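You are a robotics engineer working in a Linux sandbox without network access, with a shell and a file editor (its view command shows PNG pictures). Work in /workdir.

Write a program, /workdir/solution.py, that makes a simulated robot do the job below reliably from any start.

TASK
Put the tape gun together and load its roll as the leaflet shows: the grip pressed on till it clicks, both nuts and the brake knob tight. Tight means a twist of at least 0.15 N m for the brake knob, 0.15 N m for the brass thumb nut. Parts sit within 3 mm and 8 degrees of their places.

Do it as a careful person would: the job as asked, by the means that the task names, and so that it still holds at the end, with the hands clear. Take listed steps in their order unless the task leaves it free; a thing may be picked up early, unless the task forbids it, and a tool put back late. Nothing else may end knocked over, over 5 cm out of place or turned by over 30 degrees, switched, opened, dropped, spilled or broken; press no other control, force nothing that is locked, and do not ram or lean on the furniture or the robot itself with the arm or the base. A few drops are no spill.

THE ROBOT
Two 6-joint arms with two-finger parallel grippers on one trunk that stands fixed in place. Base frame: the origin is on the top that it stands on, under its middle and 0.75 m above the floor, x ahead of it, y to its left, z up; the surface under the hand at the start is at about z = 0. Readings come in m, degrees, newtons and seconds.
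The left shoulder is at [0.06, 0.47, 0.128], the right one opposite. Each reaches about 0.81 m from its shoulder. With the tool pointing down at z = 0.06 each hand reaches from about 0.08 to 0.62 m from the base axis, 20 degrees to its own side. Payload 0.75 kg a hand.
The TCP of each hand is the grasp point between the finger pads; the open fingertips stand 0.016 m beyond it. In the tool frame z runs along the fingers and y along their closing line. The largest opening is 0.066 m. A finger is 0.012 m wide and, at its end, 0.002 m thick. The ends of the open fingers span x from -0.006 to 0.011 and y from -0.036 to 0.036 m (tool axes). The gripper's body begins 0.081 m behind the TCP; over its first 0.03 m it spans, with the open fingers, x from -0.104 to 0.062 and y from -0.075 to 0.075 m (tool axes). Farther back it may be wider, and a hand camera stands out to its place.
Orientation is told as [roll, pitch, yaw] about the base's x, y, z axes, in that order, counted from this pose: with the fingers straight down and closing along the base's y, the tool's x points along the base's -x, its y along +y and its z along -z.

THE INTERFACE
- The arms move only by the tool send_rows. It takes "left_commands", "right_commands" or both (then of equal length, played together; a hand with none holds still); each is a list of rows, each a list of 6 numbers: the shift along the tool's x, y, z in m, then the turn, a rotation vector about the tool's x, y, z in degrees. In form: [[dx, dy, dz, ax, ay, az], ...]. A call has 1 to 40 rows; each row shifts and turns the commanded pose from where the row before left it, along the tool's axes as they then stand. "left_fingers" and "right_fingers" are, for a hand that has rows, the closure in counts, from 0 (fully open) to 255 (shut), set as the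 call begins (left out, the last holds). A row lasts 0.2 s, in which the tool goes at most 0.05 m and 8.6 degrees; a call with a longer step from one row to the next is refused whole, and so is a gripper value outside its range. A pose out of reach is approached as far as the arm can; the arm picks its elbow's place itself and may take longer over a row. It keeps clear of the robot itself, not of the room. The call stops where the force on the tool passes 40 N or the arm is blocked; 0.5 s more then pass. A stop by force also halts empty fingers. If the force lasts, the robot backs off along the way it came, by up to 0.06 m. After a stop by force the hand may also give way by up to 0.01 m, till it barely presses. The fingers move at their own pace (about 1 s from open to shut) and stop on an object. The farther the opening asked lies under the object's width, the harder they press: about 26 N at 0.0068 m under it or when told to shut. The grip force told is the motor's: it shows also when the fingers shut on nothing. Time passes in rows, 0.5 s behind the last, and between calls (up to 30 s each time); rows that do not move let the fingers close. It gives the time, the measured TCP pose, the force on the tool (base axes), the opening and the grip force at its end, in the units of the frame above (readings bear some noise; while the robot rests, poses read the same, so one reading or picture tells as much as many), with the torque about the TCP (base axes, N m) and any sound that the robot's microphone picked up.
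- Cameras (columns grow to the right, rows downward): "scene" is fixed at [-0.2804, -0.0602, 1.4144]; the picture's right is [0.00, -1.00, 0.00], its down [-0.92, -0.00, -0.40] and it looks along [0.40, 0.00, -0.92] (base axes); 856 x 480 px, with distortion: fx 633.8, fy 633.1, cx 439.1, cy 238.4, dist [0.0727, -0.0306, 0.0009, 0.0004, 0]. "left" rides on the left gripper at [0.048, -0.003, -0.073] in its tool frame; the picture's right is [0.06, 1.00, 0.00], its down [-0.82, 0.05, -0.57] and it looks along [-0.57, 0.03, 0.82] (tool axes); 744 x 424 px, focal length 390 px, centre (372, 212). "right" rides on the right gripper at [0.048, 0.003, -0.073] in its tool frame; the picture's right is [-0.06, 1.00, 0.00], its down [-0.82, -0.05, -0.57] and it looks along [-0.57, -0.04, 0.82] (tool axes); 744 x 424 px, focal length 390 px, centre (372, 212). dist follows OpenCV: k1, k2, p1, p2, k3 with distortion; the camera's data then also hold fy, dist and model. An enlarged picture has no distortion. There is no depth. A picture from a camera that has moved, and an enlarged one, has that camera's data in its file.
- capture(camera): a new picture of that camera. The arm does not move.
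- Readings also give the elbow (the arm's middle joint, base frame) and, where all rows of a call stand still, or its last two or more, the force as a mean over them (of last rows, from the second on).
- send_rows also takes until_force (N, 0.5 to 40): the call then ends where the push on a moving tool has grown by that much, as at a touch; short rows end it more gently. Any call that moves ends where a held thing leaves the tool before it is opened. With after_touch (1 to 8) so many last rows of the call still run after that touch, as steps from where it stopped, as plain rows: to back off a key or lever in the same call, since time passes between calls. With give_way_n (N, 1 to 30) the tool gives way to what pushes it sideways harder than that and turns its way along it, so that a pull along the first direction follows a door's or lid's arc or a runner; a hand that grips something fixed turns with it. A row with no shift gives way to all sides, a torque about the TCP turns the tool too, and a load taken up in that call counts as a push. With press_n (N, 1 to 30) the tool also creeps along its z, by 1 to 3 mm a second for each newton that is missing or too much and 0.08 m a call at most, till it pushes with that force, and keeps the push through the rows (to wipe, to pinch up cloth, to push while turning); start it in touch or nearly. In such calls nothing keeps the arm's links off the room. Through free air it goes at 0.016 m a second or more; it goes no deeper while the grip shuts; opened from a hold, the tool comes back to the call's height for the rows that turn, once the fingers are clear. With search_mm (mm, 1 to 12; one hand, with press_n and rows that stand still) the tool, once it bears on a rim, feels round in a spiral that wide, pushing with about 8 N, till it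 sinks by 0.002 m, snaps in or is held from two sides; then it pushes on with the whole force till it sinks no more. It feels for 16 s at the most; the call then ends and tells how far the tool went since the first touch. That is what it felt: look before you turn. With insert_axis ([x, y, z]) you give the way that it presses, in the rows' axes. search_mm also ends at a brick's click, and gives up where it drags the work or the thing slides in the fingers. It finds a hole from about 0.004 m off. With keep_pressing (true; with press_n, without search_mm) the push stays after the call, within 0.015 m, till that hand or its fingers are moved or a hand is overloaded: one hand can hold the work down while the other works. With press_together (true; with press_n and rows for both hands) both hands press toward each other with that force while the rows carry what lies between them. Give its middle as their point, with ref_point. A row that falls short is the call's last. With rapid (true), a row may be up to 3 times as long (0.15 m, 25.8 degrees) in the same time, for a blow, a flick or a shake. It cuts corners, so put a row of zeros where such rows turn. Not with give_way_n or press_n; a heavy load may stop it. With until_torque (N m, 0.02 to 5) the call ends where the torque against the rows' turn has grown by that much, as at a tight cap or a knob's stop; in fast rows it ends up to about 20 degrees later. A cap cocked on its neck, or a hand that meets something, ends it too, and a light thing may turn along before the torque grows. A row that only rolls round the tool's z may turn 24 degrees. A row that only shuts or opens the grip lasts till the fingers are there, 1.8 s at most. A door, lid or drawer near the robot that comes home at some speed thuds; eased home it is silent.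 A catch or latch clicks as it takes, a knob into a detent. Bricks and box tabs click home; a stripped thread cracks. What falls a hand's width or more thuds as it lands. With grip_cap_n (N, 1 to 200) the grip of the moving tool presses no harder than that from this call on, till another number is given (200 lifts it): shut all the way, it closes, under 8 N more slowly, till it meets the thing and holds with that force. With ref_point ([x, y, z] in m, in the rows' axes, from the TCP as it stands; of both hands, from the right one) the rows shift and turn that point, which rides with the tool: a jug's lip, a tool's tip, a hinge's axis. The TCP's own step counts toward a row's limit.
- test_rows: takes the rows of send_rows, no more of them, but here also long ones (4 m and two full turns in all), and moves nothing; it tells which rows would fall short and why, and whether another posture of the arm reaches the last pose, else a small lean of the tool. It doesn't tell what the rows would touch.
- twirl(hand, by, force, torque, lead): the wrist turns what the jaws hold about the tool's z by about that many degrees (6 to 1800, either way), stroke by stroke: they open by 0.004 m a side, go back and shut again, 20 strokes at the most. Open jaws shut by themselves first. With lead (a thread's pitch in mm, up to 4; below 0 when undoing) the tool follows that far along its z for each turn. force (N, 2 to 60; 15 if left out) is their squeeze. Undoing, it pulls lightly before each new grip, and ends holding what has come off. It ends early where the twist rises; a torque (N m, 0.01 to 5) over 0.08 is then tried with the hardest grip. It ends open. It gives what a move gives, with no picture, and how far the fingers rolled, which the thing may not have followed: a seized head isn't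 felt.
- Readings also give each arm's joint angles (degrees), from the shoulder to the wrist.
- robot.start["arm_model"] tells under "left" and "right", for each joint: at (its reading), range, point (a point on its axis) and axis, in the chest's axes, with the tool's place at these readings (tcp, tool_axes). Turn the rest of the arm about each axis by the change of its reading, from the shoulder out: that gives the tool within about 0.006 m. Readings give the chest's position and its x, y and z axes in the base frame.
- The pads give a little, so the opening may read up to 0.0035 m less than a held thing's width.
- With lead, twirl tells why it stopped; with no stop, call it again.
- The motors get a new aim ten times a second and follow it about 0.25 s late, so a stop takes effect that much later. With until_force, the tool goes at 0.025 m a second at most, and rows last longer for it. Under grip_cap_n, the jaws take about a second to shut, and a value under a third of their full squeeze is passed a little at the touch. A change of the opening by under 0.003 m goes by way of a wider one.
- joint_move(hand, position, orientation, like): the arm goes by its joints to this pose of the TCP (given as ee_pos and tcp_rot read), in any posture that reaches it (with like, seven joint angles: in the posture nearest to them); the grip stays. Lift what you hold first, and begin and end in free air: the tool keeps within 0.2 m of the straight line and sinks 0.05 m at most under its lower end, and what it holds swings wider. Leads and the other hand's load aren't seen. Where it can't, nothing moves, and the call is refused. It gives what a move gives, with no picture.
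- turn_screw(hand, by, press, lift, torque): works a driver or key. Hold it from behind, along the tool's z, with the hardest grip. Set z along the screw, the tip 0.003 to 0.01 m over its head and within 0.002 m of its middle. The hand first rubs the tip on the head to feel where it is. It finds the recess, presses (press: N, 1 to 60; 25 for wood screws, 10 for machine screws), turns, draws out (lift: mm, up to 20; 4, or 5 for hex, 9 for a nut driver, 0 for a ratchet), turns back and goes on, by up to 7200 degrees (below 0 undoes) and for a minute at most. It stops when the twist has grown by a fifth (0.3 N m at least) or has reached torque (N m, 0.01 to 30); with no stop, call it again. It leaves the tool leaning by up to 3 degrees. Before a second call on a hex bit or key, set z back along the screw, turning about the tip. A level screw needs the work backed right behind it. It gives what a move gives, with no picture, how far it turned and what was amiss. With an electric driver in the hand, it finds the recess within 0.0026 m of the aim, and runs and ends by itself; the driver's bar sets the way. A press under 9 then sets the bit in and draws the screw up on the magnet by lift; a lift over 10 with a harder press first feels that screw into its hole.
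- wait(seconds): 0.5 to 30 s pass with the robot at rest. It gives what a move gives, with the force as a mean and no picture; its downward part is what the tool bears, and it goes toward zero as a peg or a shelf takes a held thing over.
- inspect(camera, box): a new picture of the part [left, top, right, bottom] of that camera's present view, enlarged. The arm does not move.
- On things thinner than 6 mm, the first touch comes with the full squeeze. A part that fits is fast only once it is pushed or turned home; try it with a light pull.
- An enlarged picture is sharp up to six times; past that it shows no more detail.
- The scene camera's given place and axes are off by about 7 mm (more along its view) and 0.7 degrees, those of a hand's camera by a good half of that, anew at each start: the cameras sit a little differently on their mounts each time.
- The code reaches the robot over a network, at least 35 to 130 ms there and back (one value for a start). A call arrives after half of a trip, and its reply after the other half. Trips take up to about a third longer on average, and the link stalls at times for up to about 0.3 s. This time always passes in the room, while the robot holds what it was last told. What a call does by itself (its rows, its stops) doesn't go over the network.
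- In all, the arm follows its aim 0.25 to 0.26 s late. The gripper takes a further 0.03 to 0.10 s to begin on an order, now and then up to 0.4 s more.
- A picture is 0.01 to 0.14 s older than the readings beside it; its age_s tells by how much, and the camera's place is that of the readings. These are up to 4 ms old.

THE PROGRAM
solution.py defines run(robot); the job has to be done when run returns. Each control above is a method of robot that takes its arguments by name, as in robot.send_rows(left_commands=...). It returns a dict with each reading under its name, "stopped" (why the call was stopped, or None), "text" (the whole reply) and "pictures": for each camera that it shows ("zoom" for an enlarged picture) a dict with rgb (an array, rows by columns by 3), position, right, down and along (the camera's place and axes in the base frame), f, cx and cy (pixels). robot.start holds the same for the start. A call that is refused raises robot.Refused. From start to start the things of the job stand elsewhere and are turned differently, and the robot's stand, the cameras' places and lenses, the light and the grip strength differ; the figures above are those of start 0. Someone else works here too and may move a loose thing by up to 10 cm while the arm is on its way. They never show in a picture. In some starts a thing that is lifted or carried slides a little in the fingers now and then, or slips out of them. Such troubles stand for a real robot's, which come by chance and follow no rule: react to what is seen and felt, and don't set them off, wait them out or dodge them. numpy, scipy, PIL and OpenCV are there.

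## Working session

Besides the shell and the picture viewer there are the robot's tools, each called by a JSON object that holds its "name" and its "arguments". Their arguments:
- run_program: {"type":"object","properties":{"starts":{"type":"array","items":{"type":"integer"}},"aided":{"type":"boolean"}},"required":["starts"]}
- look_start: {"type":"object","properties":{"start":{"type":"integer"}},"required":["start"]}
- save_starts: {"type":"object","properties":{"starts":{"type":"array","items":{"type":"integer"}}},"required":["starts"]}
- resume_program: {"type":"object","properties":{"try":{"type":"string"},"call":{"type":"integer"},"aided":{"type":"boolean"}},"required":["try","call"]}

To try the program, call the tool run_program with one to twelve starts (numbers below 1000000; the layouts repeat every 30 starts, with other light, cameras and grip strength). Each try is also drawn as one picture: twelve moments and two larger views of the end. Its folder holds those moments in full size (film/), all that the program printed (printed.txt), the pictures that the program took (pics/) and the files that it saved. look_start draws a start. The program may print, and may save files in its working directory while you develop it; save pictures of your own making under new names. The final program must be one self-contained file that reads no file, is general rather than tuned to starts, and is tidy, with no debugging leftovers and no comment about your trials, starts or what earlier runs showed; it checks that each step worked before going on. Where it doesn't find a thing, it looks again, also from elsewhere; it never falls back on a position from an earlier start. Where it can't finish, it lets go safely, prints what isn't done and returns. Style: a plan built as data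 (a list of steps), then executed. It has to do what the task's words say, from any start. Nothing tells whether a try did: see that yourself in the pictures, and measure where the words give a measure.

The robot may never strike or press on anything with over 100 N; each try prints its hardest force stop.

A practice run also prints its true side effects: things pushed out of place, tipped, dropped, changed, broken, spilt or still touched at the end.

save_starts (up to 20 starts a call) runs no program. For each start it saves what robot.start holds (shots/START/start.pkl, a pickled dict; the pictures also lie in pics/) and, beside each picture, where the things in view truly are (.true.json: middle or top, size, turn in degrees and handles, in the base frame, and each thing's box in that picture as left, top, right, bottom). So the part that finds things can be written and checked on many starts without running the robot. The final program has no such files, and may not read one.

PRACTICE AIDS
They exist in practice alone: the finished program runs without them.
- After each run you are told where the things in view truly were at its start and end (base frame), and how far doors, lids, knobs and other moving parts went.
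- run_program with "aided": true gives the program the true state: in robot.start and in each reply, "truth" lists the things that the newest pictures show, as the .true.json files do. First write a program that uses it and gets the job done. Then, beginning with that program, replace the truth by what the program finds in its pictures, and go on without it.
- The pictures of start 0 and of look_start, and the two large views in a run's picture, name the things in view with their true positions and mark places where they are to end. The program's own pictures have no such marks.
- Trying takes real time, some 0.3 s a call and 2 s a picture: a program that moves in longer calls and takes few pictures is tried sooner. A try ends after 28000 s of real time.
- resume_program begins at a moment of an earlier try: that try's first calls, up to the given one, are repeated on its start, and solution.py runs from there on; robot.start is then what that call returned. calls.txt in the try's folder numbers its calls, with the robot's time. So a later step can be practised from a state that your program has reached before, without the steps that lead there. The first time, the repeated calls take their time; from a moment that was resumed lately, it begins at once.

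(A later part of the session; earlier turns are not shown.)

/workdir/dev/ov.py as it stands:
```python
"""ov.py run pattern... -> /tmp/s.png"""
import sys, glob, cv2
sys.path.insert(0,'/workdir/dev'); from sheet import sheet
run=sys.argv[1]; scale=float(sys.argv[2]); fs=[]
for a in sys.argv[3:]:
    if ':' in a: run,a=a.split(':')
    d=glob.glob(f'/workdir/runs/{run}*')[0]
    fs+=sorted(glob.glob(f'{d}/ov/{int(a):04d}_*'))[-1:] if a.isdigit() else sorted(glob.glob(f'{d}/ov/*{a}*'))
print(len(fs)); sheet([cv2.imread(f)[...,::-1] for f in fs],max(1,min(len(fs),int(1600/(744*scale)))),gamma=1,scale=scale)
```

```bash
cd /workdir; sed -n '/lift 25/,$p' runs/014_start4/log.txt | grep -v "frame in None\|fingers" | cut -c1-230 | tail -n +12
```

```text
310 450s sink miss [0.8 0.3 -8.8] turn [-0. 0. -0.2] push -6.1 aside [-1. 1.2] w 22.1 F [-0.1 0.6 1.3]
311 451s sink miss [0.7 0.2 -7.1] turn [0.1 0. -0.2] push -5.8 aside [-0.5 1.3] w 22.1 F [-0.7 -1.6 6.5]
315 457s lift 28 z 119.3 push -20.3
317 458s track right {first nut: 0.87/54, frame: 1.00/22, grip: 1.00/72, guide roller: 1.00/15, press roller: 0.00/0, wiper: 0.00/0, side bar: 0.90/26} MISSING [press roller, wiper]
317 458s first nut in frame [74.9 -71.9 69.6] tiltxy [-0.1 -0.2] yaw 90.0 est-true [-1.8 -1.1 0.6] tilt est 0.2 true 0 yaw -158.0
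317 458s TIGHTEN
318 462s travel right [308. -98.6 82.5] yaw -94 floor 108 miss [0.5 -0. 3.5]
319 462s track right {frame: 0.00/0, grip: 1.00/54} MISSING [frame]
319 462s grip in frame [135. 4.9 16.2] tiltxy [0.1 0.1] yaw -0.2 est-true [-2.3 -0.6 0.2] tilt est 0.2 true 0 yaw -95.0
320 463s approach miss [0.6 0.3 -0.7] turn [-0.2 0.1 -0.1] push -2.8 aside [1.1 0.3] w 65.9 F [0.9 1.5 2.]
324 468s sink miss [-0.8 0.5 -4.8] turn [-0. -0. 0.1] push -2.8 aside [-1.7 1.2] w 65.9 F [0.5 -0.4 1.1]
325 468s track right {frame: 0.00/0, grip: 0.93/41} MISSING [frame]
325 468s grip in frame [135. 4.8 16.3] tiltxy [0.2 0.1] yaw -0.1 est-true [-2.4 -0.6 0.3] tilt est 0.2 true 0 yaw -95.0
326 469s settle miss [-0.6 0.6 -1.4] turn [-0. -0.1 0.1] push -3.2 aside [-2.1 1.7] w 65.9 F [1. 0.8 2.1]
328 474s travel left [238.9 9.3 134.] yaw -20 floor 108 miss [-0.1 -1.6 6.8]
329 474s track left {first nut: 0.94/58, frame: 1.00/51, grip: 0.99/76, guide roller: 0.00/0, press roller: 0.00/0, wiper: 1.00/4, side bar: 0.59/17} MISSING [guide roller, press roller, wiper]
329 474s first nut in frame [75. -71.9 69.1] tiltxy [-0.1 -0.4] yaw 90.0 est-true [-1.4 -0.3 0.1] tilt est 0.4 true 0 yaw -157.0
331 476s approach miss [0.2 1.6 -1.8] turn [0.1 -0. -0.1] push -5.5 aside [0.4 0.7] w 35.8 F [1.2 -2.2 2.1]
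335 481s sink miss [0.8 -0.2 -3.9] turn [0.4 0.1 -0.] push -3.3 aside [2.7 0.8] w 35.8 F [-0.4 -0.4 0.7]
336 481s track left {first nut: 0.90/56, frame: 1.00/40, grip: 1.00/48, guide roller: 1.00/1, press roller: 1.00/1, wiper: 1.00/17, side bar: 0.62/20} MISSING [guide roller, press roller]
336 481s first nut in frame [75.1 -71.9 69.3] tiltxy [-0.1 -0.5] yaw 90.0 est-true [-1.5 -0.3 0.3] tilt est 0.5 true 0 yaw -157.0
337 483s settle miss [-0.6 -0.3 -1.2] turn [0.4 0.3 0.] push -5.8 aside [1.4 0.8] w 35.8 F [0.6 -1.7 1.]
339 488s roll 150 -149.5 twist [-0.24, 0.06, 0.03] [-0.8, 1.5, 0.1] [-0.1 0.4 19.6] 0.0227
341 489s track left {first nut: 0.90/56, frame: 0.97/41, grip: 0.00/0, guide roller: 1.00/31, press roller: 0.86/24, wiper: 1.00/2, side bar: 0.97/76} MISSING [grip, wiper]
341 489s first nut in frame [75.1 -71.9 68.4] tiltxy [0. -0.3] yaw 90.0 est-true [-1.7 -0.3 0.4] tilt est 0.3 true 0 yaw -96.0
344 497s settle miss [0.6 -0.7 -0.1] turn [-0.1 -0. -0.6] push -6.9 aside [1.3 -2.1] w 35.8 F [-1.7 4.5 -0.8]
346 502s roll 150 -149.4 twist [-0.19, -0.08, 0.07] [-2.3, 5.0, -0.4] [0.2 0.2 18.9] 0.0227
348 503s track left {first nut: 0.89/55, frame: 0.95/39, grip: 0.00/0, guide roller: 1.00/33, press roller: 0.86/24, wiper: 1.00/2, side bar: 0.96/77} MISSING [grip, wiper]
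348 503s first nut in frame [75.1 -71.9 67.6] tiltxy [0.2 -0.1] yaw 90.0 est-true [-1.7 -0.4 0.6] tilt est 0.2 true 0 yaw -35.0
349 508s settle miss [-0.3 0.5 0.1] turn [0.1 0.2 0.] push -7.9 aside [0.5 -0.8] w 35.8 F [0.1 1.7 1.4]
351 512s roll 150 -149.7 twist [0.14, 0.03, 0.05] [-1.8, 3.0, 5.2] [0.3 0.4 18.8] 0.0227
353 513s track left {first nut: 0.90/56, frame: 0.98/42, grip: 0.00/0, guide roller: 1.00/34, press roller: 0.90/25, wiper: 1.00/2, side bar: 0.96/77} MISSING [grip, wiper]
353 513s first nut in frame [75.1 -71.9 66.7] tiltxy [0.3 -0.] yaw 90.0 est-true [-1.7 -0.4 0.7] tilt est 0.3 true 0 yaw 26.0
354 518s settle miss [0.3 0.6 0.2] turn [-0.1 0.1 0.] push -8.8 aside [1. -0.6] w 35.8 F [-0.7 1.1 -0.3]
356 523s roll 150 -149.3 twist [-0.04, -0.06, 0.03] [-0.5, 2.1, -0.5] [1.2 -0.1 18.4] 0.0227
358 524s track left {first nut: 0.94/58, frame: 0.95/40, grip: 0.00/0, guide roller: 1.00/33, press roller: 0.87/24, wiper: 1.00/2, side bar: 0.95/76} MISSING [grip, wiper]
358 524s first nut in frame [75.1 -71.8 66.1] tiltxy [0.3 -0.1] yaw 90.0 est-true [-1.7 -0.4 1.1] tilt est 0.3 true 0 yaw 90.0
359 528s settle miss [0. 0. 0.7] turn [-0.3 0.1 0.] push -9.8 aside [0.7 -1.2] w 36.5 F [-0.4 -0.9 0.8]
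361 533s roll 150 -149.5 twist [0.07, 0.01, 0.05] [-0.2, 0.0, 0.3] [0.3 0.2 17.9] 0.0224
363 534s track left {first nut: 0.84/52, frame: 0.94/39, grip: 0.00/0, guide roller: 1.00/33, press roller: 0.91/25, wiper: 1.00/2, side bar: 0.96/78} MISSING [grip, wiper]
363 534s first nut in frame [75.1 -71.8 65.3] tiltxy [0.2 -0.] yaw 90.0 est-true [-1.7 -1.3 0.3] tilt est 0.2 true 0 yaw 155.0
364 538s settle miss [-0.3 -0.1 0.7] turn [-0.3 0.1 -0.] push -10.7 aside [0.6 -1.4] w 36.2 F [-1.3 2.4 -0.3]
366 543s roll 150 -149.2 twist [0.04, -0.04, 0.0] [-0.2, 0.2, 2.3] [0.4 -0.3 18.2] 0.0221
368 544s track left {first nut: 0.85/53, frame: 0.97/40, grip: 0.00/0, guide roller: 1.00/33, press roller: 0.92/26, wiper: 1.00/2, side bar: 0.96/78} MISSING [grip, wiper]
368 544s first nut in frame [75.1 -71.8 64.5] tiltxy [0.2 -0.1] yaw 90.0 est-true [-1.8 -1.3 0.5] tilt est 0.3 true 0 yaw -142.0
369 548s settle miss [-0.4 -0.3 0.4] turn [-0.4 0.2 -0.] push -11.2 aside [0.7 -1.7] w 36.2 F [-0.3 0.8 0.2]
371 553s roll 150 -149.5 twist [0.0, -0.04, 0.06] [0.0, 1.6, 0.6] [0.7 0.3 18.8] 0.0221
373 554s track left {first nut: 0.90/56, frame: 0.97/39, grip: 0.00/0, guide roller: 1.00/33, press roller: 0.90/25, wiper: 1.00/2, side bar: 0.94/77} MISSING [grip, wiper]
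373 554s first nut in frame [75.2 -71.8 63.6] tiltxy [0.3 -0.] yaw 90.0 est-true [-1.7 -1.3 0.6] tilt est 0.3 true 0 yaw -81.0
374 559s settle miss [-0.3 -0.1 0.1] turn [-0.4 0.2 0.] push -11.7 aside [0.6 -1.5] w 36.2 F [0.5 1.6 -0.1]
376 561s ! send_rows stopped in row 3 (left hand): the torque grew by the amount asked; the commanded pose is now the measured one []
376 561s roll -129 129.0 twist [-0.01, 0.07, -0.32] [0.0, 0.0, -0.4] [-1. 0.3 19.4] 0.0224
376 561s time: 561.0
left_ee_pos: [0.2377, 0.0024, 0.0828]
left_tcp_rot: [-2.4, -1.4, 58.2]
left_ft_force: [0.0, 0.0, -0.4]
left_wrist_torque: [-0.01, 0.07, -0.32]
left_gripper_width: 0.0224
left_finger_force: 33.1
left_joint angles: [70.2, 31.0, 0.0, 72.9, -2.7, 75.1, 129.0]
left_elbow: [0.1301, 0.277, 0.3542]
right_ee_pos: [0.3091, -0.0973, 0.0226]
right_tcp_rot: [-0.3, 25.2, -95.1]
right_ft_force: [0.5, 1.5, 0.6]
right_wrist_torque: [0.01, 0.2, 0.14]
right_gripper_width: 0.0336
right_finger_force: 32.7
right_joint angles: [49.8, 17.5, 0.0, 112.6, 28.1, 32.1, 123.2]
right_elbow: [0.155, -0.3579, 0.396]
left joints allow a turn about the tools z of: [300.0, -40.0]
chest position: [0.0001, 0.0, 0.1279]
chest axes: [[1.0, 0.0, 0.0], [0.0, 1.0, 0.0], [0.0, 0.0, 1.0]]
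stopped in row 3 (left hand): the torque grew by the amount asked; the commanded pose is now the measured one
377 562s more 128.3 twist [0.02, 0.01, 0.07] [0.7, 0.0, 0.5] [0.0, 0.8, 0.4] [-1.1 0.1 19.3] 0.0224 [0.3091, -0.0973, 0.0226]
378 563s more 125.5 twist [0.15, 0.06, 0.14] [0.2, -3.0, 4.4] [0.2, 0.6, 0.5] [-1.4 -0.3 19.3] 0.0221 [0.3091, -0.0973, 0.0226]
379 564s more 122.8 twist [0.1, 0.04, 0.21] [0.2, -1.2, 5.3] [0.1, 0.4, 0.5] [-1.5 -0.4 19.3] 0.0221 [0.3091, -0.0973, 0.0226]
380 566s more 119.9 twist [-0.12, -0.02, 0.27] [-1.2, -0.5, -1.3] [-0.9, 1.6, 0.7] [-1.4 -0.3 19.4] 0.0221 [0.3091, -0.0973, 0.0226]
381 567s more 117.1 twist [-0.11, 0.03, 0.31] [-1.0, 0.4, 0.2] [-0.1, 1.2, 0.5] [-1.4 -0.4 19.3] 0.0224 [0.309, -0.0973, 0.0226]
382 568s more 114.4 twist [-0.16, -0.03, 0.3] [-0.3, 0.3, 0.7] [-0.1, 1.7, -0.3] [-1.6 -0.5 19.3] 0.0224 [0.309, -0.0973, 0.0226]
383 569s more 110.5 twist [-0.16, -0.04, 0.08] [0.0, -1.0, 0.5] [0.2, 1.5, -0.4] [-2.3 -0.8 19.4] 0.0224 [0.309, -0.0972, 0.0226]
384 570s more 108.0 twist [-0.18, -0.03, 0.27] [-1.4, -0.6, -0.1] [-0.2, 1.4, 0.1] [-2.7 -0.9 19.5] 0.0221 [0.3091, -0.0972, 0.0226]
385 572s more 104.6 twist [-0.14, -0.01, 0.22] [-0.9, -0.5, -0.1] [0.6, 1.1, -0.6] [-2.9 -0.7 19.3] 0.0218 [0.3091, -0.0973, 0.0226]
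386 573s more 101.7 twist [-0.23, -0.07, 0.17] [-2.3, 1.9, 0.1] [1.1, 0.5, 0.0] [-3.3 -0.6 19.4] 0.0218 [0.3092, -0.0973, 0.0226]
387 574s more 98.9 twist [-0.17, -0.04, 0.22] [-1.2, 0.9, 0.1] [0.9, 1.2, 0.5] [-3.2 -0.7 19.5] 0.0218 [0.3093, -0.0973, 0.0226]
388 575s more 96.1 twist [-0.25, -0.05, 0.19] [-1.9, 0.9, 1.0] [1.0, 1.0, 0.1] [-3.4 -0.7 19.6] 0.0214 [0.3094, -0.0973, 0.0226]
389 576s more 92.6 twist [-0.27, -0.01, 0.17] [-2.2, 2.2, 0.2] [0.6, 1.9, -0.9] [-3.7 -0.7 19.6] 0.0214 [0.3096, -0.0975, 0.0227]
390 578s more 90.4 twist [0.04, -0.04, 0.4] [-2.1, 0.5, 1.3] [0.3, 0.1, 0.4] [-3.5 -0.6 19.6] 0.0214 [0.3097, -0.0976, 0.0226]
391 579s more 87.7 twist [-0.06, 0.07, 0.46] [-2.3, 0.7, 1.1] [0.6, 0.1, -0.3] [-2.8 -0.4 19.6] 0.0214 [0.3102, -0.0979, 0.0226]
392 580s more 80.0 twist [0.01, -0.1, 0.61] [-2.8, 1.6, 1.2] [1.2, -1.3, 1.2] [-2.6 0.2 19.4] 0.0211 [0.3106, -0.0983, 0.0226]
393 581s more 70.9 twist [0.09, 0.09, 0.24] [-2.3, 0.3, 4.4] [0.7, -3.6, -0.3] [-2.6 0.5 19.1] 0.0198 [0.312, -0.0995, 0.0225]
394 582s more 63.5 twist [-0.06, 0.08, 0.41] [-4.3, 5.5, 2.1] [1.4, -4.2, 0.0] [-3.2 1.1 19.2] 0.0189 [0.3126, -0.0998, 0.0226]
395 584s more 54.4 twist [0.11, 0.06, 0.15] [-1.8, 4.2, 6.0] [2.6, -5.4, 2.4] [-3.3 1.4 19.2] 0.0163 [0.3142, -0.1009, 0.0225]
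396 585s more 47.5 twist [0.15, 0.07, 0.34] [-2.5, 4.6, 6.0] [2.8, -6.7, 2.0] [-3.7 2.3 19.4] 0.015 [0.3147, -0.1014, 0.0225]
397 586s more 38.4 twist [0.1, 0.06, 0.08] [-4.1, 9.9, 4.5] [3.8, -7.7, 3.6] [-4. 3.6 19.5] 0.0115 [0.3156, -0.102, 0.0224]
398 587s more 29.5 twist [0.13, 0.08, -0.12] [-5.7, 11.4, 10.8] [3.9, -10.2, 3.9] [-3.3 4.7 19.4] 0.007 [0.3166, -0.103, 0.0226]
399 588s more 22.1 twist [0.2, 0.05, 0.05] [-4.7, 11.7, 10.7] [4.4, -10.6, 4.1] [-2.8 5.5 19.6] 0.0042 [0.3171, -0.1035, 0.0226]
400 590s ! send_rows stopped in row 3 (left hand): the held thing left the tool; the commanded pose is now the measured one []
400 590s more 13.9 twist [-0.06, -0.03, 0.01] [-0.9, 2.5, 2.2] [0.5, -0.7, 2.6] [-1.9 6.2 19.7] 0.0 [0.3175, -0.1042, 0.0222]
401 591s more 6.1 twist [-0.04, -0.05, -0.01] [-0.5, 3.1, -1.6] [0.9, -0.3, 1.3] [-1.1 6.8 19.8] 0.0 [0.3174, -0.1042, 0.0223]
403 592s track left {first nut: 0.44/27, frame: 0.27/12, grip: 0.00/0, guide roller: 0.00/0, press roller: 0.00/0, wiper: 0.00/0, side bar: 0.83/25} MISSING [first nut, frame, grip, guide roller, press roller, wiper]
403 592s first nut in frame [75.2 -71.8 63.6] tiltxy [0.3 -0.] yaw 90.0 est-true [-8.8 7.7 0.6] tilt est 0.3 true 0 yaw -123.0
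405 595s lift 35 z 117.8 push -26.3
407 598s lift 50 z 79.2 push -16.9
407 598s CAL left [1.31, -0.39, 0.46, -2.38, 1.31, -2.16, 0.13] [0.91, 0.36, -1.81, -0.08, -0.04, 0.09]
407 598s CAL right [0.22, -0.36, 0.37, -0.03, -0.06, 0.02, 0.09] [0.17, 1.09, -1.72, -0.08, -0.52, -0.1]
```

View /workdir/runs/014_start4/film.png

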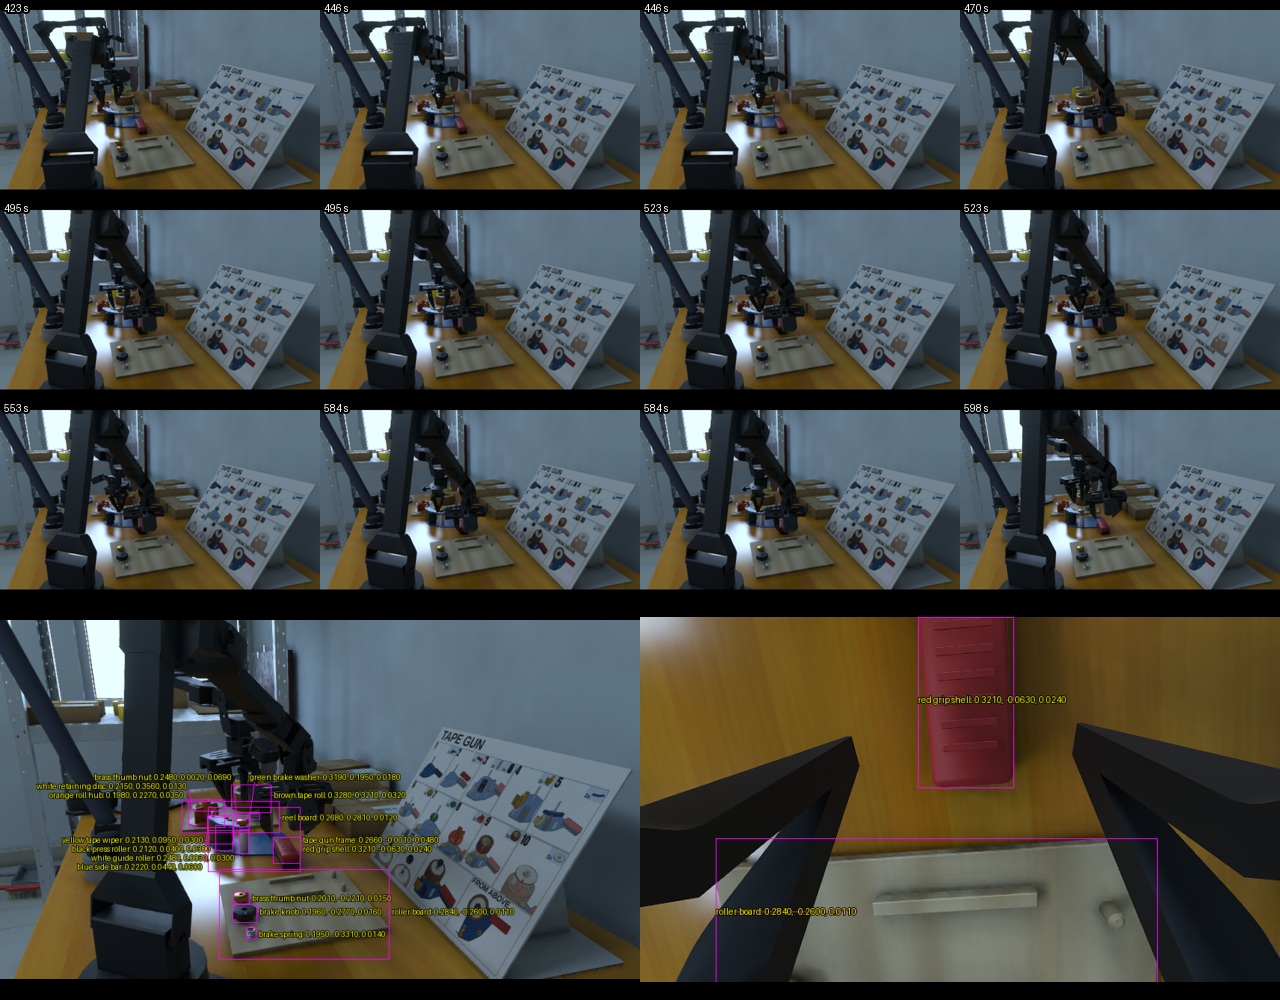

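```bash
cd /workdir; ls pics | head; ls runs; ls runs/001*/pics | head -30; ls /tmp/*.png dev/*.png 2>/dev/null | head -20
```

```text
003_start4
004_start4
005_start4
006_start4
007_start17
007_start24
007_start9
008_start17
009_start4
010_start17
010_start2
011_start4
011_start9
012_start17
012_start4
013_start4
014_start4
/tmp/s.png
/tmp/s2.png
/tmp/sheet0.png
/tmp/sheet1.pngls: cannot access 'runs/001*/pics': No such file or directory
```

```bash
cd /workdir; df -h /workdir | tail -1; du -sh runs shots; cat > solution.py <<'E'
def run(robot):
    robot.send_rows(right_commands=[[0.04, -0.045*0, 0, 0, 0, 0]] * 3 + [[0, -0.045, 0, 0, 0, 0]] * 6)
    for box in ([470, 80, 580, 210], [565, 75, 675, 205]):
        robot.inspect(camera="scene", box=box)
E
```

```text
/dev/vda        252G  2.3G   79G   3% /
538M	runs
131M	shots
```

{"name": "run_program", "arguments": {"starts": [0]}}

```text
start 0: the program ran to its end; ended at 3 s after 3 calls; force stops 0; side effects: none; picture: runs/015_start0/film.png
truly, at the start (base frame, m): tape gun frame middle [0.26, 0.008, 0.048], turned -99.0 degrees; green brake washer middle [0.332, 0.205, 0.018], turned -98.0 degrees; orange roll hub middle [0.209, 0.232, 0.035], turned -98.0 degrees; brown tape roll middle [0.336, 0.33, 0.032], turned -98.0 degrees; white retaining disc middle [0.221, 0.361, 0.013], turned -98.0 degrees; brake spring middle [0.198, -0.328, 0.014], turned -91.0 degrees; black press roller middle [0.374, -0.182, 0.034], turned -91.0 degrees; white guide roller middle [0.373, -0.237, 0.034], turned -91.0 degrees; yellow tape wiper middle [0.363, -0.326, 0.034], turned -91.0 degrees; blue side bar middle [0.3, -0.2, 0.019], turned -91.0 degrees; brake knob middle [0.197, -0.275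, 0.016], turned -91.0 degrees; brass thumb nut middle [0.201, -0.168, 0.015], turned -91.0 degrees; brass thumb nut middle [0.2, -0.218, 0.015], turned -91.0 degrees; red grip shell middle [0.257, -0.306, 0.016], turned -91.0 degrees; roller board middle [0.284, -0.255, 0.011], turned -91.0 degrees; gashed adapter box lid middle [0.586, 0.049, 0.048], turned to -0.0 degrees (shut 0.0, open 170.0)
truly, at the end (base frame, m): tape gun frame middle [0.26, 0.008, 0.048], turned -99.0 degrees; green brake washer middle [0.332, 0.205, 0.018], turned -98.0 degrees; orange roll hub middle [0.209, 0.232, 0.035], turned -98.0 degrees; brown tape roll middle [0.336, 0.33, 0.032], turned -98.0 degrees; white retaining disc middle [0.221, 0.361, 0.013], turned -98.0 degrees; brake spring middle [0.198, -0.328, 0.014], turned -91.0 degrees; black press roller middle [0.374, -0.182, 0.034], turned -91.0 degrees; white guide roller middle [0.373, -0.237, 0.034], turned -91.0 degrees; yellow tape wiper middle [0.363, -0.326, 0.034], turned -91.0 degrees; blue side bar middle [0.3, -0.2, 0.019], turned -91.0 degrees; brake knob middle [0.197, -0.275, 0.016], turned -91.0 degrees; brass thumb nut middle [0.201, -0.168, 0.015], turned -91.0 degrees; brass thumb nut middle [0.2, -0.218, 0.015], turned -91.0 degrees; red grip shell middle [0.257, -0.306, 0.016], turned -91.0 degrees; gashed adapter box lid middle [0.586, 0.049, 0.048], turned to -0.0 degrees (shut 0.0, open 170.0); reel board middle [0.278, 0.288, 0.012], turned -98.0 degrees
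truly, parts that move: gashed adapter box lid turns from 0 (shut) to 170 (open) degrees: -0 at the start, -0 to -0 on the way, -0 at the end
```

```bash
cd /workdir; python3 - <<'E'
import cv2, glob, numpy as np
fs=sorted(glob.glob('runs/015_start0/pics/*zoom*.png')); ims=[cv2.imread(f) for f in fs]; print([i.shape for i in ims])
h=min(i.shape[0] for i in ims)
im=np.hstack([i[:h] for i in ims]); im=((im/im.max())**0.8*255).astype(np.uint8)
cv2.imwrite('/tmp/s.png',cv2.resize(im,None,fx=1600/im.shape[1],fy=1600/im.shape[1],interpolation=cv2.INTER_CUBIC))
E
```

```text
[(479, 856, 3), (479, 856, 3)]
```

View /tmp/s.png

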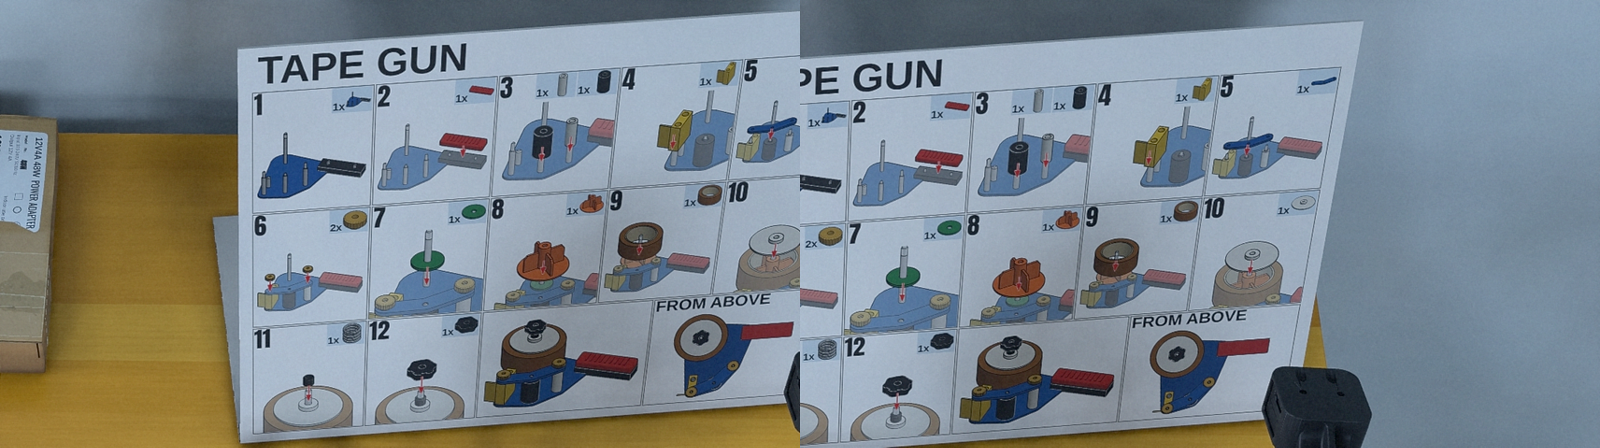

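```bash
cd /workdir; grep -B3 "STEP" runs/012_start4/log.txt | cut -c1-220 | tail -28; sed -n '/STEP 3/,/STEP 4/p' runs/012_start4/log.txt | grep -v " in None\| in frame\| in right\| in left" | cut -c1-200
```

```text
  32   86.0   find left roll True 0.98/165 [324.4 321.3   8.4]  est-true [-3.6  0.3  0.4] tilt est 0.2 true 0
  32   86.0   find left disc True 1.00/69 [210.5 356.8   6. ]  est-true [-4.5  0.8 -2. ] tilt est 0.1 true 0
  32   86.0 STEP 0 grip
--
  70  135.3   track right {'frame': '0.00/0', 'grip': '1.00/62'} MISSING ['frame']
  70  135.3        frame in None [316.1  74.7   0. ] tiltxy [-0.  0.] yaw -93.0  est-true [-1.9 -3.4  0. ] tilt est 0.0 true 0
  70  135.3        grip in frame [134.9   5.2  16.1] tiltxy [1.3 0. ] yaw -0.2  est-true [-1.8 -2.3  0.1] tilt est 1.3 true 0
  70  135.3 STEP 1 guide roller
--
 118  198.8   track right {'frame': '0.98/60', 'grip': '1.00/58', 'guide roller': '1.00/71'}  
 118  198.8        frame in None [316.   76.4   0. ] tiltxy [-0.  0.] yaw -92.8  est-true [-1.9 -0.6  0. ] tilt est 0.0 true 0
 118  198.8        grip in frame [135.    5.1  16.1] tiltxy [ 0.2 -0.1] yaw -0.0  est-true [-0.5 -0.6  0.1] tilt est 0.2 true 0
 118  198.8 STEP 2 press roller
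--
 164  262.4   track right {'frame': '0.97/129', 'grip': '1.00/48', 'guide roller': '0.99/71', 'press roller': '0.45/31'} MISSING ['press roller']
 164  262.4        frame in None [315.7  77.1   0. ] tiltxy [-0.  0.] yaw -92.7  est-true [-2.2 -0.   0. ] tilt est 0.0 true 0
 164  262.4        grip in frame [135.    5.1  16.1] tiltxy [ 0.2 -0. ] yaw -0.1  est-true [-0.5 -0.   0.1] tilt est 0.2 true 0
 164  262.4 STEP 3 wiper
--
 256  385.7   track left {'frame': '0.60/69', 'grip': '0.00/0', 'guide roller': '0.00/0', 'press roller': '0.21/12', 'wiper': '0.38/56'} MISSING ['grip', 'guide roller', 'press roller', 'wiper']
 256  385.7        frame in None [317.2  78.6   0. ] tiltxy [-0.  0.] yaw -92.8  est-true [-2.3 -0.4  0. ] tilt est 0.0 true 0
 256  385.7        grip in frame [135.    5.1  16.2] tiltxy [ 0.2 -0. ] yaw -0.1  est-true [ 2.7 -0.5  0.2] tilt est 0.2 true 0
 256  385.7 STEP 4 side bar
--
 286  423.0   track right {'frame': '0.99/48', 'grip': '1.00/91', 'guide roller': '0.00/0', 'press roller': '0.63/17', 'wiper': '1.00/13', 'side bar': '0.95/77'} MISSING ['guide roller', 'wiper']
 286  423.0        frame in None [317.2  78.1   0. ] tiltxy [-0.  0.] yaw -94.4  est-true [-2.3 -0.9  0. ] tilt est 0.0 true 0
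 286  423.0        grip in frame [135.    5.   16.2] tiltxy [0.1 0.1] yaw -0.2  est-true [-1.2 -0.9  0.2] tilt est 0.1 true 0
 286  423.0 STEP 5 first nut
 164  262.4 STEP 3 wiper
 165  266.7   travel right [ 366.  -343.1  115.4] yaw -2 floor 101 miss [-0.1 -0.6  8.4]
 166  266.7   find right wiper True 0.98/101 [ 356.9 -345.1    8.6]  est-true [-2.5 -0.1  0.6] tilt est 0.3 true 0
 166  266.7         . miss [ -6.2  -2.7 -18.3] turn [ 0.6 -1.1 -0.8] push -8.4 aside [-0.1 -0.6] w 65.9 F [1.7 1.4 0.2]
 167  268.0   approach miss [0.3 0.  1.7] turn [ 0.1 -0.4 -0.1] push -10.1 aside [ 0.2 -0.5] w 65.9 F [ 3.5  1.2 -0.2]
 168  268.0   track right {'wiper': '0.93/142', 'right': '0.96/77'}  
 169  269.6   fingers 28.5 -> 28.8 0.0
 169  269.6         . miss [ 0.7  0.2 -4.2] turn [ 0.1 -0.4  0.1] push -10.1 aside [ 0.3 -0.4] w 28.8 F [ 1.2  1.2 -0.2]
 170  270.6   approach miss [-0.5 -0.1 -1.2] turn [-0.3  0.2  0.1] push -8.9 aside [-0.2 -0.5] w 28.8 F [2.  0.9 0.5]
 170  270.6         . miss [ -0.5  -0.1 -27.5] turn [-0.3  0.2  0.1] push -8.9 aside [-0.2 -0.5] w 28.8 F [2.  0.9 0.5]
 171  271.7         . miss [ -0.1   0.8 -23.7] turn [-0.3  0.7  0.1] push -4.7 aside [-0.2  0.4] w 28.8 F [0.2 0.8 1.1]
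 172  272.9         . miss [ -0.6   0.7 -18.6] turn [-0.3  0.8  0.1] push -1.8 aside [-0.8  0.9] w 28.8 F [-0.1  0.4  1.9]
 173  274.1         . miss [ -0.3  -0.1 -10.3] turn [-0.2  0.3  0.2] push -2.1 aside [-0.9  0.6] w 28.8 F [0.4 0.  1.1]
 174  275.1         . miss [ 0.2 -0.1 -5.2] turn [-0.3  0.3  0.2] push -1.9 aside [-0.7  0.5] w 28.8 F [ 1.1 -1.8  2. ]
 175  276.1   sink miss [ 1.1 -0.5 -1.1] turn [-0.2 -0.4  0.3] push -3.5 aside [0.3 0.1] w 28.8 F [-0.9 -1.   1.3]
 176  276.1   track right {'wiper': '0.91/138'}  
 176  276.1         . miss [ 1.  -0.6 -1.2] turn [-0.2 -0.4  0.3] push -3.5 aside [0.3 0.1] w 28.8 F [-0.9 -1.   1.3]
 177  277.2         . miss [ 0.2 -1.  -1.1] turn [-0.3 -0.2  0.3] push -2.9 aside [ 0.4 -0.8] w 28.8 F [-0.1 -0.1  1.6]
 178  279.6   settle miss [-0.3  0.1  0.2] turn [-0.1  0.   0.4] push -3.6 aside [ 0.  -0.5] w 28.8 F [-1.  -0.6  0.3]
 179  280.6   fingers 0.0 -> 15.7 32.9
 180  282.2   lift 25 z 89.5 push -15.3
 181  282.2   track right {'wiper': '0.88/134'}  
 182  286.0   travel right [172.7 -50.1  72.7] yaw -3 floor 90 miss [-2.4  0.1  3. ]
 182  286.0         . miss [ -2.4   0.1 -10. ] turn [ 0.2  0.1 -0.1] push -3.0 aside [-2.4  0.1] w 15.7 F [ 1.3 -0.9  0.6]
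 183  286.9   approach miss [-0.6  0.1  0.3] turn [ 0.3  0.1 -0.1] push -3.3 aside [-3.   0.2] w 15.7 F [0.3 0.2 0.4]
 183  286.9         . miss [ -0.6   0.1 -11.7] turn [ 0.3  0.1 -0.1] push -3.3 aside [-3.   0.2] w 15.7 F [0.3 0.2 0.4]
 184  287.9         . miss [-0.2 -0.5 -7.1] turn [ 0.2  0.1 -0.1] push -2.9 aside [-3.1 -0.3] w 15.7 F [0.9 1.4 1.5]
 185  288.9         . miss [ 0.5  0.3 -2.3] turn [ 0.2  0.1 -0.1] push -2.7 aside [-2.5  0.1] w 15.7 F [0.1 0.4 0.7]
 186  289.9         . miss [ 0.5 -0.2 -1.2] turn [ 0.1  0.1 -0.1] push -1.3 aside [-2.2 -0.2] w 15.7 F [-0.3 -0.9 11.1]
 187  290.9         . miss [ 0.4 -0.5 -1.1] turn [-0.1  0.1 -0.1] push 1.1 aside [-1.9 -0.6] w 15.7 F [ 0.6 -1.4 16.6]
 188  291.9         . miss [ 0.3 -1.  -1.1] turn [-0.4  0.2 -0.2] push 3.6 aside [-1.8 -1.5] w 15.7 F [-0.7 -2.8 19.1]
 189  292.9         . miss [ 0.3 -1.2 -1. ] turn [-0.6  0.2 -0.2] push 6.0 aside [-1.6 -2.4] w 15.7 F [-0.5 -4.  22.2]
 190  293.8         . miss [ 0.3 -1.2 -1. ] turn [-0.7  0.3 -0.2] push 8.5 aside [-1.4 -3.2] w 15.7 F [-0.8 -1.6 21.5]
 191  294.8         . miss [ 0.2 -1.2 -1. ] turn [-0.7  0.3 -0.2] push 11.0 aside [-1.3 -4.1] w 15.7 F [-1.  -1.1 22. ]
 192  295.8   sink miss [ 0.2 -1.2 -1. ] turn [-0.8  0.2 -0.3] push 13.0 aside [-1.1 -4.9] w 15.7 F [-2.6 -3.7 19. ]
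 194  298.2   fingers 25.7 -> 25.9 0.0
 195  300.2   lift 35 z 84.1 push -23.3
 196  303.4   travel right [ 220. -360.  240.] yaw -0 floor 82 miss [-1.  -1.8  9.6]
 197  307.2   travel left [173.  -48.3 109.2] yaw -2 floor 100 miss [-1.1 -2.5  6.9]
 198  307.2   find left wiper True 1.00/133 [169.8 -51.6   0.6]  est-true [-0.6 -0.6  0.6] tilt est 0.2 true 0
 198  307.2         . miss [ -1.5  -6.  -21.6] turn [-1.1 -0.1 -0.5] push -6.9 aside [-1.1 -2.5] w 65.9 F [0.1 4.9 0. ]
 199  308.6   approach miss [-0.8  2.  -3.4] turn [ 0.5  0.1 -0.3] push -3.5 aside [-2.  -0.5] w 65.9 F [-0.1 -1.6  1.5]
 200  308.6   track left {'wiper': '0.99/148', 'left': '0.82/66'}  
 201  309.9   fingers 28.5 -> 28.2 0.0
 201  309.9         . miss [-0.2  2.  -7.5] turn [ 0.4 -0.1  0. ] push -5.1 aside [-1.5 -0.4] w 28.2 F [0.5 1.3 1.3]
 202  310.9   approach miss [0.2 0.4 1.3] turn [ 0.3 -0.1  0. ] push -6.4 aside [-1.3  0.1] w 28.2 F [ 1.5 -2.6  0.8]
 202  310.9         . miss [  0.    0.4 -25. ] turn [ 0.3 -0.1 -0.2] push -6.4 aside [-1.3  0.1] w 28.2 F [ 1.5 -2.6  0.8]
 203  312.1         . miss [  0.3   0.7 -19.6] turn [ 0.5 -0.  -0.1] push -3.8 aside [-1.   0.6] w 28.2 F [ 1.1 -1.4  2.1]
 204  313.3         . miss [  0.4   0.3 -11.8] turn [ 0.1 -0.1 -0.1] push -3.6 aside [-0.6  0.7] w 28.2 F [ 0.4 -0.2  1.4]
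 205  314.5         . miss [ 0.4  0.4 -5.2] turn [ 0.1 -0.1  0. ] push -3.4 aside [-0.3  1. ] w 28.2 F [ 0.7 -1.3  1.5]
 206  315.5   sink miss [ 0.5 -0.4 -2.4] turn [-0.  -0.1  0. ] push -3.7 aside [0.1 0.5] w 28.2 F [ 0.  -0.2  0.8]
 207  315.5   track left {'wiper': '0.95/145'}  
 207  315.5         . miss [ 0.6 -0.5 -2.5] turn [-0.  -0.1  0. ] push -3.7 aside [0.1 0.5] w 28.2 F [ 0.  -0.2  0.8]
 208  316.6         . miss [ 0.5 -0.1 -1.3] turn [ 0.1 -0.1  0. ] push -3.4 aside [0.5 0.5] w 28.2 F [-0.3 -2.4  2. ]
 209  319.0         . miss [ 0.5 -0.7  2.1] turn [-0.1 -0.1 -0.1] push -6.0 aside [ 0.8 -0.1] w 28.2 F [-0.9  1.6 -0.1]
 210  321.4         . miss [-0.  -1.7  2.6] turn [-0.5 -0.1 -0.1] push -7.7 aside [ 0.7 -1.7] w 28.2 F [-0.6  1.3  0.1]
 211  323.8         . miss [-0.5 -0.4  2.8] turn [-0.2 -0.1 -0.1] push -9.5 aside [ 0.2 -1.7] w 28.2 F [ 0.2  3.9 -0.8]
 212  326.2         . miss [-0.2 -1.3  2.6] turn [-0.5 -0.2  0. ] push -10.9 aside [ 0.1 -2.9] w 28.2 F [-0.9  1.2  0.3]
 213  328.6         . miss [0.2 0.2 2.6] turn [-0.  -0.2 -0.1] push -12.5 aside [ 0.3 -2.4] w 28.2 F [ 0.7 -0.6 -0.6]
 214  331.0         . miss [-0.1 -0.3  2.6] turn [-0.1 -0.1  0. ] push -14.0 aside [ 0.2 -2.7] w 28.2 F [ 0.5 -2.1  0. ]
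 215  333.4   settle miss [ 0.4 -0.9  1.5] turn [-0.5 -0.3  0. ] push -14.4 aside [ 0.6 -3.5] w 28.2 F [-0.4  0.6 -1.6]
 216  334.4   fingers 0.0 -> 16.0 32.8
 218  336.7   lift 25 z 71.0 push -29.5
 219  336.7   track left {'wiper': '0.93/143'}  
 220  339.6   travel left [205.7  87.1 151. ] yaw -3 floor 130 miss [ 0.3  0.9 16.3]
 221  339.6   track left {'wiper': '0.92/141', 'frame': '0.90/37', 'grip': '0.00/0', 'guide roller': '1.00/60', 'press roller': '0.45/34'} MISSING ['grip', 'press roller']
 221  339.6         . miss [ 0.4  0.9 -1.8] turn [-2.2 -0.9 -0.2] push -16.3 aside [0.3 0.9] w 16.0 F [ 1.3 -4.5  0.7]
 222  341.1   approach miss [ 0.1  0.5 -0.8] turn [-0.1  0.1  0. ] push -15.6 aside [0.4 1.3] w 16.0 F [ 1.1 -4.3  0.4]
 223  341.1   track left {'wiper': '0.93/142', 'frame': '0.93/36', 'grip': '0.00/0', 'guide roller': '1.00/67', 'press roller': '0.56/42'} MISSING ['grip']
 223  341.1         . miss [ 0.   0.5 -7.7] turn [-0.1  0.1 -0. ] push -15.6 aside [0.4 1.3] w 16.0 F [ 1.1 -4.3  0.4]
 224  342.7   approach miss [ 0.5 -0.6 -0.9] turn [0.2 0.2 0.1] push -14.6 aside [1.  0.8] w 15.7 F [ 2.2 -4.2  0.3]
 224  342.7         . miss [ 0.5 -0.6 -1.9] turn [0.2 0.2 0.1] push -14.6 aside [1.  0.8] w 15.7 F [ 2.2 -4.2  0.3]
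 225  343.7         . miss [ 0.5 -0.6 -1.5] turn [0.2 0.2 0.1] push -13.9 aside [1.4 0.3] w 15.7 F [ 1.6 -4.7 -0.2]
 226  346.1         . miss [-0.4 -1.  -1.6] turn [ 0.3  0.2 -0.4] push -12.8 aside [ 0.9 -0.5] w 15.7 F [ 1.1 -1.1 -0.3]
 227  348.5         . miss [ 0.3 -0.8 -2. ] turn [ 0.2  0.3 -0.1] push -11.5 aside [ 1.3 -1.1] w 15.7 F [ 0.1  1.  -1.9]
 228  350.9         . miss [ 0.3 -0.3 -2.6] turn [ 0.4  0.3 -0.1] push -9.6 aside [ 1.5 -1.2] w 15.7 F [-0.7  0.9 -0.6]
 229  353.3         . miss [ 0.   0.1 -2.7] turn [ 0.5  0.2 -0.1] push -8.0 aside [ 1.5 -1. ] w 15.7 F [ 0.  -0.3 -0.2]
 230  355.6         . miss [-0.7 -1.5 -2.9] turn [ 0.   0.3 -0. ] push -6.1 aside [ 0.8 -2.5] w 15.7 F [ 0.   2.6 -1.4]
 231  358.1         . miss [ 0.  -0.2 -2.5] turn [0.1 0.2 0.1] push -4.8 aside [ 0.9 -2.4] w 15.7 F [-0.6  2.3 -0.5]
 232  360.4   settle miss [-0.4  1.7 -2. ] turn [0.6 0.3 0.1] push -3.7 aside [ 0.5 -0.6] w 15.7 F [-0.8  0.5 -0.2]
 232  360.4         . miss [ -1.1   1.4 -76.9] turn [ 0.5  0.5 -0.4] push -3.7 aside [ 0.5 -0.6] w 15.7 F [-0.8  0.5 -0.2]
 233  361.4         . miss [ -0.5   1.7 -75.8] turn [ 0.5  0.3 -0.1] push -1.8 aside [0.4 0.7] w 15.7 F [ 0.1  0.2 -0.4]
 234  362.4         . miss [ -0.1   0.6 -73.7] turn [ 0.2  0.3 -0.1] push -0.9 aside [0.5 0.8] w 15.7 F [ 0.3 -0.7  1.7]
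 235  363.4         . miss [  0.2  -0.3 -70.1] turn [ 0.2  0.3 -0.1] push -1.5 aside [0.7 0.4] w 15.7 F [ 0.6 -0.5  1.2]
 236  364.4         . miss [  0.1   0.3 -68.1] turn [ 0.3  0.2 -0.1] push -0.5 aside [0.8 0.8] w 15.7 F [ 0.9 -1.1  1.4]
 237  365.4   sink miss [  0.3  -0.8 -64.7] turn [ 0.1  0.2 -0.1] push -1.4 aside [ 1.1 -0. ] w 15.7 F [0.1 0.1 1.2]
 237  365.4         . miss [  0.3  -0.8 -64.7] turn [ 0.1  0.2 -0.1] push -1.4 aside [ 1.1 -0. ] w 15.7 F [0.1 0.1 1.2]
 238  366.6         . miss [  0.1   0.6 -56.3] turn [ 0.3  0.2 -0. ] push 0.2 aside [1.1 0.8] w 15.7 F [-0.4 -0.8  1. ]
 239  367.8         . miss [  0.   -0.1 -45.8] turn [0.2 0.2 0.1] push -0.3 aside [1.1 0.6] w 15.7 F [ 0.5 -1.4  1.5]
 240  368.9         . miss [  0.1   0.2 -35.5] turn [0.2 0.1 0.1] push -0.6 aside [1.2 0.9] w 15.7 F [-0.1 -0.1  1.9]
 241  370.1         . miss [  0.4  -0.3 -25.6] turn [0.2 0.1 0.1] push -0.5 aside [1.6 0.5] w 15.7 F [ 0.1 -1.3  0.9]
 242  371.3         . miss [  0.    0.1 -15.4] turn [0.2 0.1 0.2] push -0.7 aside [1.5 0.7] w 15.7 F [-1.3 -0.6  1.2]
 243  372.5         . miss [-0.1  0.6 -5.9] turn [0.2 0.1 0.2] push -0.2 aside [1.4 1.4] w 15.7 F [-0.2 -2.3  1.6]
 244  373.5         . miss [ 0.1 -0.1 -0.8] turn [0.2 0.1 0.1] push 0.1 aside [1.6 1.1] w 15.7 F [-0.2 -0.4  8. ]
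 245  374.5         . miss [-0.1  0.1 -0.7] turn [0.3 0.1 0.1] push 2.5 aside [1.5 1.3] w 15.7 F [ 0.1  0.6 12.5]
 246  375.4         . miss [-0.2  0.3 -0.6] turn [0.5 0.2 0.1] push 4.9 aside [1.3 1.6] w 15.7 F [-2.   2.9 18.8]
 247  376.4         . miss [-0.2  0.4 -0.6] turn [ 0.6  0.2 -0. ] push 7.4 aside [1.2 1.9] w 15.7 F [-2.7  3.2 19.4]
 248  377.4         . miss [-0.2  0.9 -0.6] turn [ 0.6  0.2 -0. ] push 9.9 aside [1.1 2.7] w 15.7 F [-2.6  5.1 18.1]
 249  378.4         . miss [-0.2  1.  -0.6] turn [ 0.6  0.3 -0. ] push 12.4 aside [1.  3.5] w 15.7 F [-1.9  5.5 18.9]
 250  379.4         . miss [-0.2  1.1 -0.6] turn [ 0.6  0.3 -0. ] push 14.9 aside [0.9 4.3] w 15.7 F [-4.2  6.  21.9]
 251  380.4   sink miss [-0.2  1.2 -0.5] turn [ 0.5  0.3 -0. ] push 16.9 aside [0.7 5.2] w 15.7 F [-3.1  5.8 23.5]
 253  382.4   fingers 25.7 -> 25.9 0.0
 254  384.4   lift 49 z 96.0 push -20.0
 255  385.7   fingers 66.0 -> 65.9 0.0
 256  385.7   track left {'frame': '0.60/69', 'grip': '0.00/0', 'guide roller': '0.00/0', 'press roller': '0.21/12', 'wiper': '0.38/56'} MISSING ['grip', 'guide roller', 'press roller', 'wiper']
 256  385.7 STEP 4 side bar
```

```bash
cd /workdir; cat dev/viz.py; python3 dev/ov.py 012_start4 1 164 221 256 286
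```

```text
def overlay(world, view, names, mean=None, scale=1.0, label=''):
    mean = world.mean if mean is None else mean
    im = (255 * np.clip(view.image / 190, 0, 1) ** 0.7).astype('uint8')
    im = cv2.resize(im, None, fx=scale, fy=scale, interpolation=cv2.INTER_CUBIC)
    back = inverse(world.camera(view.hand, mean))
    for name in names:
        rows = world.visible_edges(view, name, mean)
        if not len(rows): continue
        _, px, n = view.project(back @ world.place(name, mean), rows)
        f = view.find_edges(px, n, rows[:, 6:9], 2.5)
        for p, e in zip(px, f):
            cv2.circle(im, tuple(((p * scale - .5) * 8).round().astype(int)), 8, (0, 255, 0) if abs(e) < 1.2 else (255, 0, 255), -1, cv2.LINE_AA, 3)
    cv2.putText(im, label, (4, im.shape[0] - 6), 0, 0.5, (255, 255, 255), 1)
    return im
4
```

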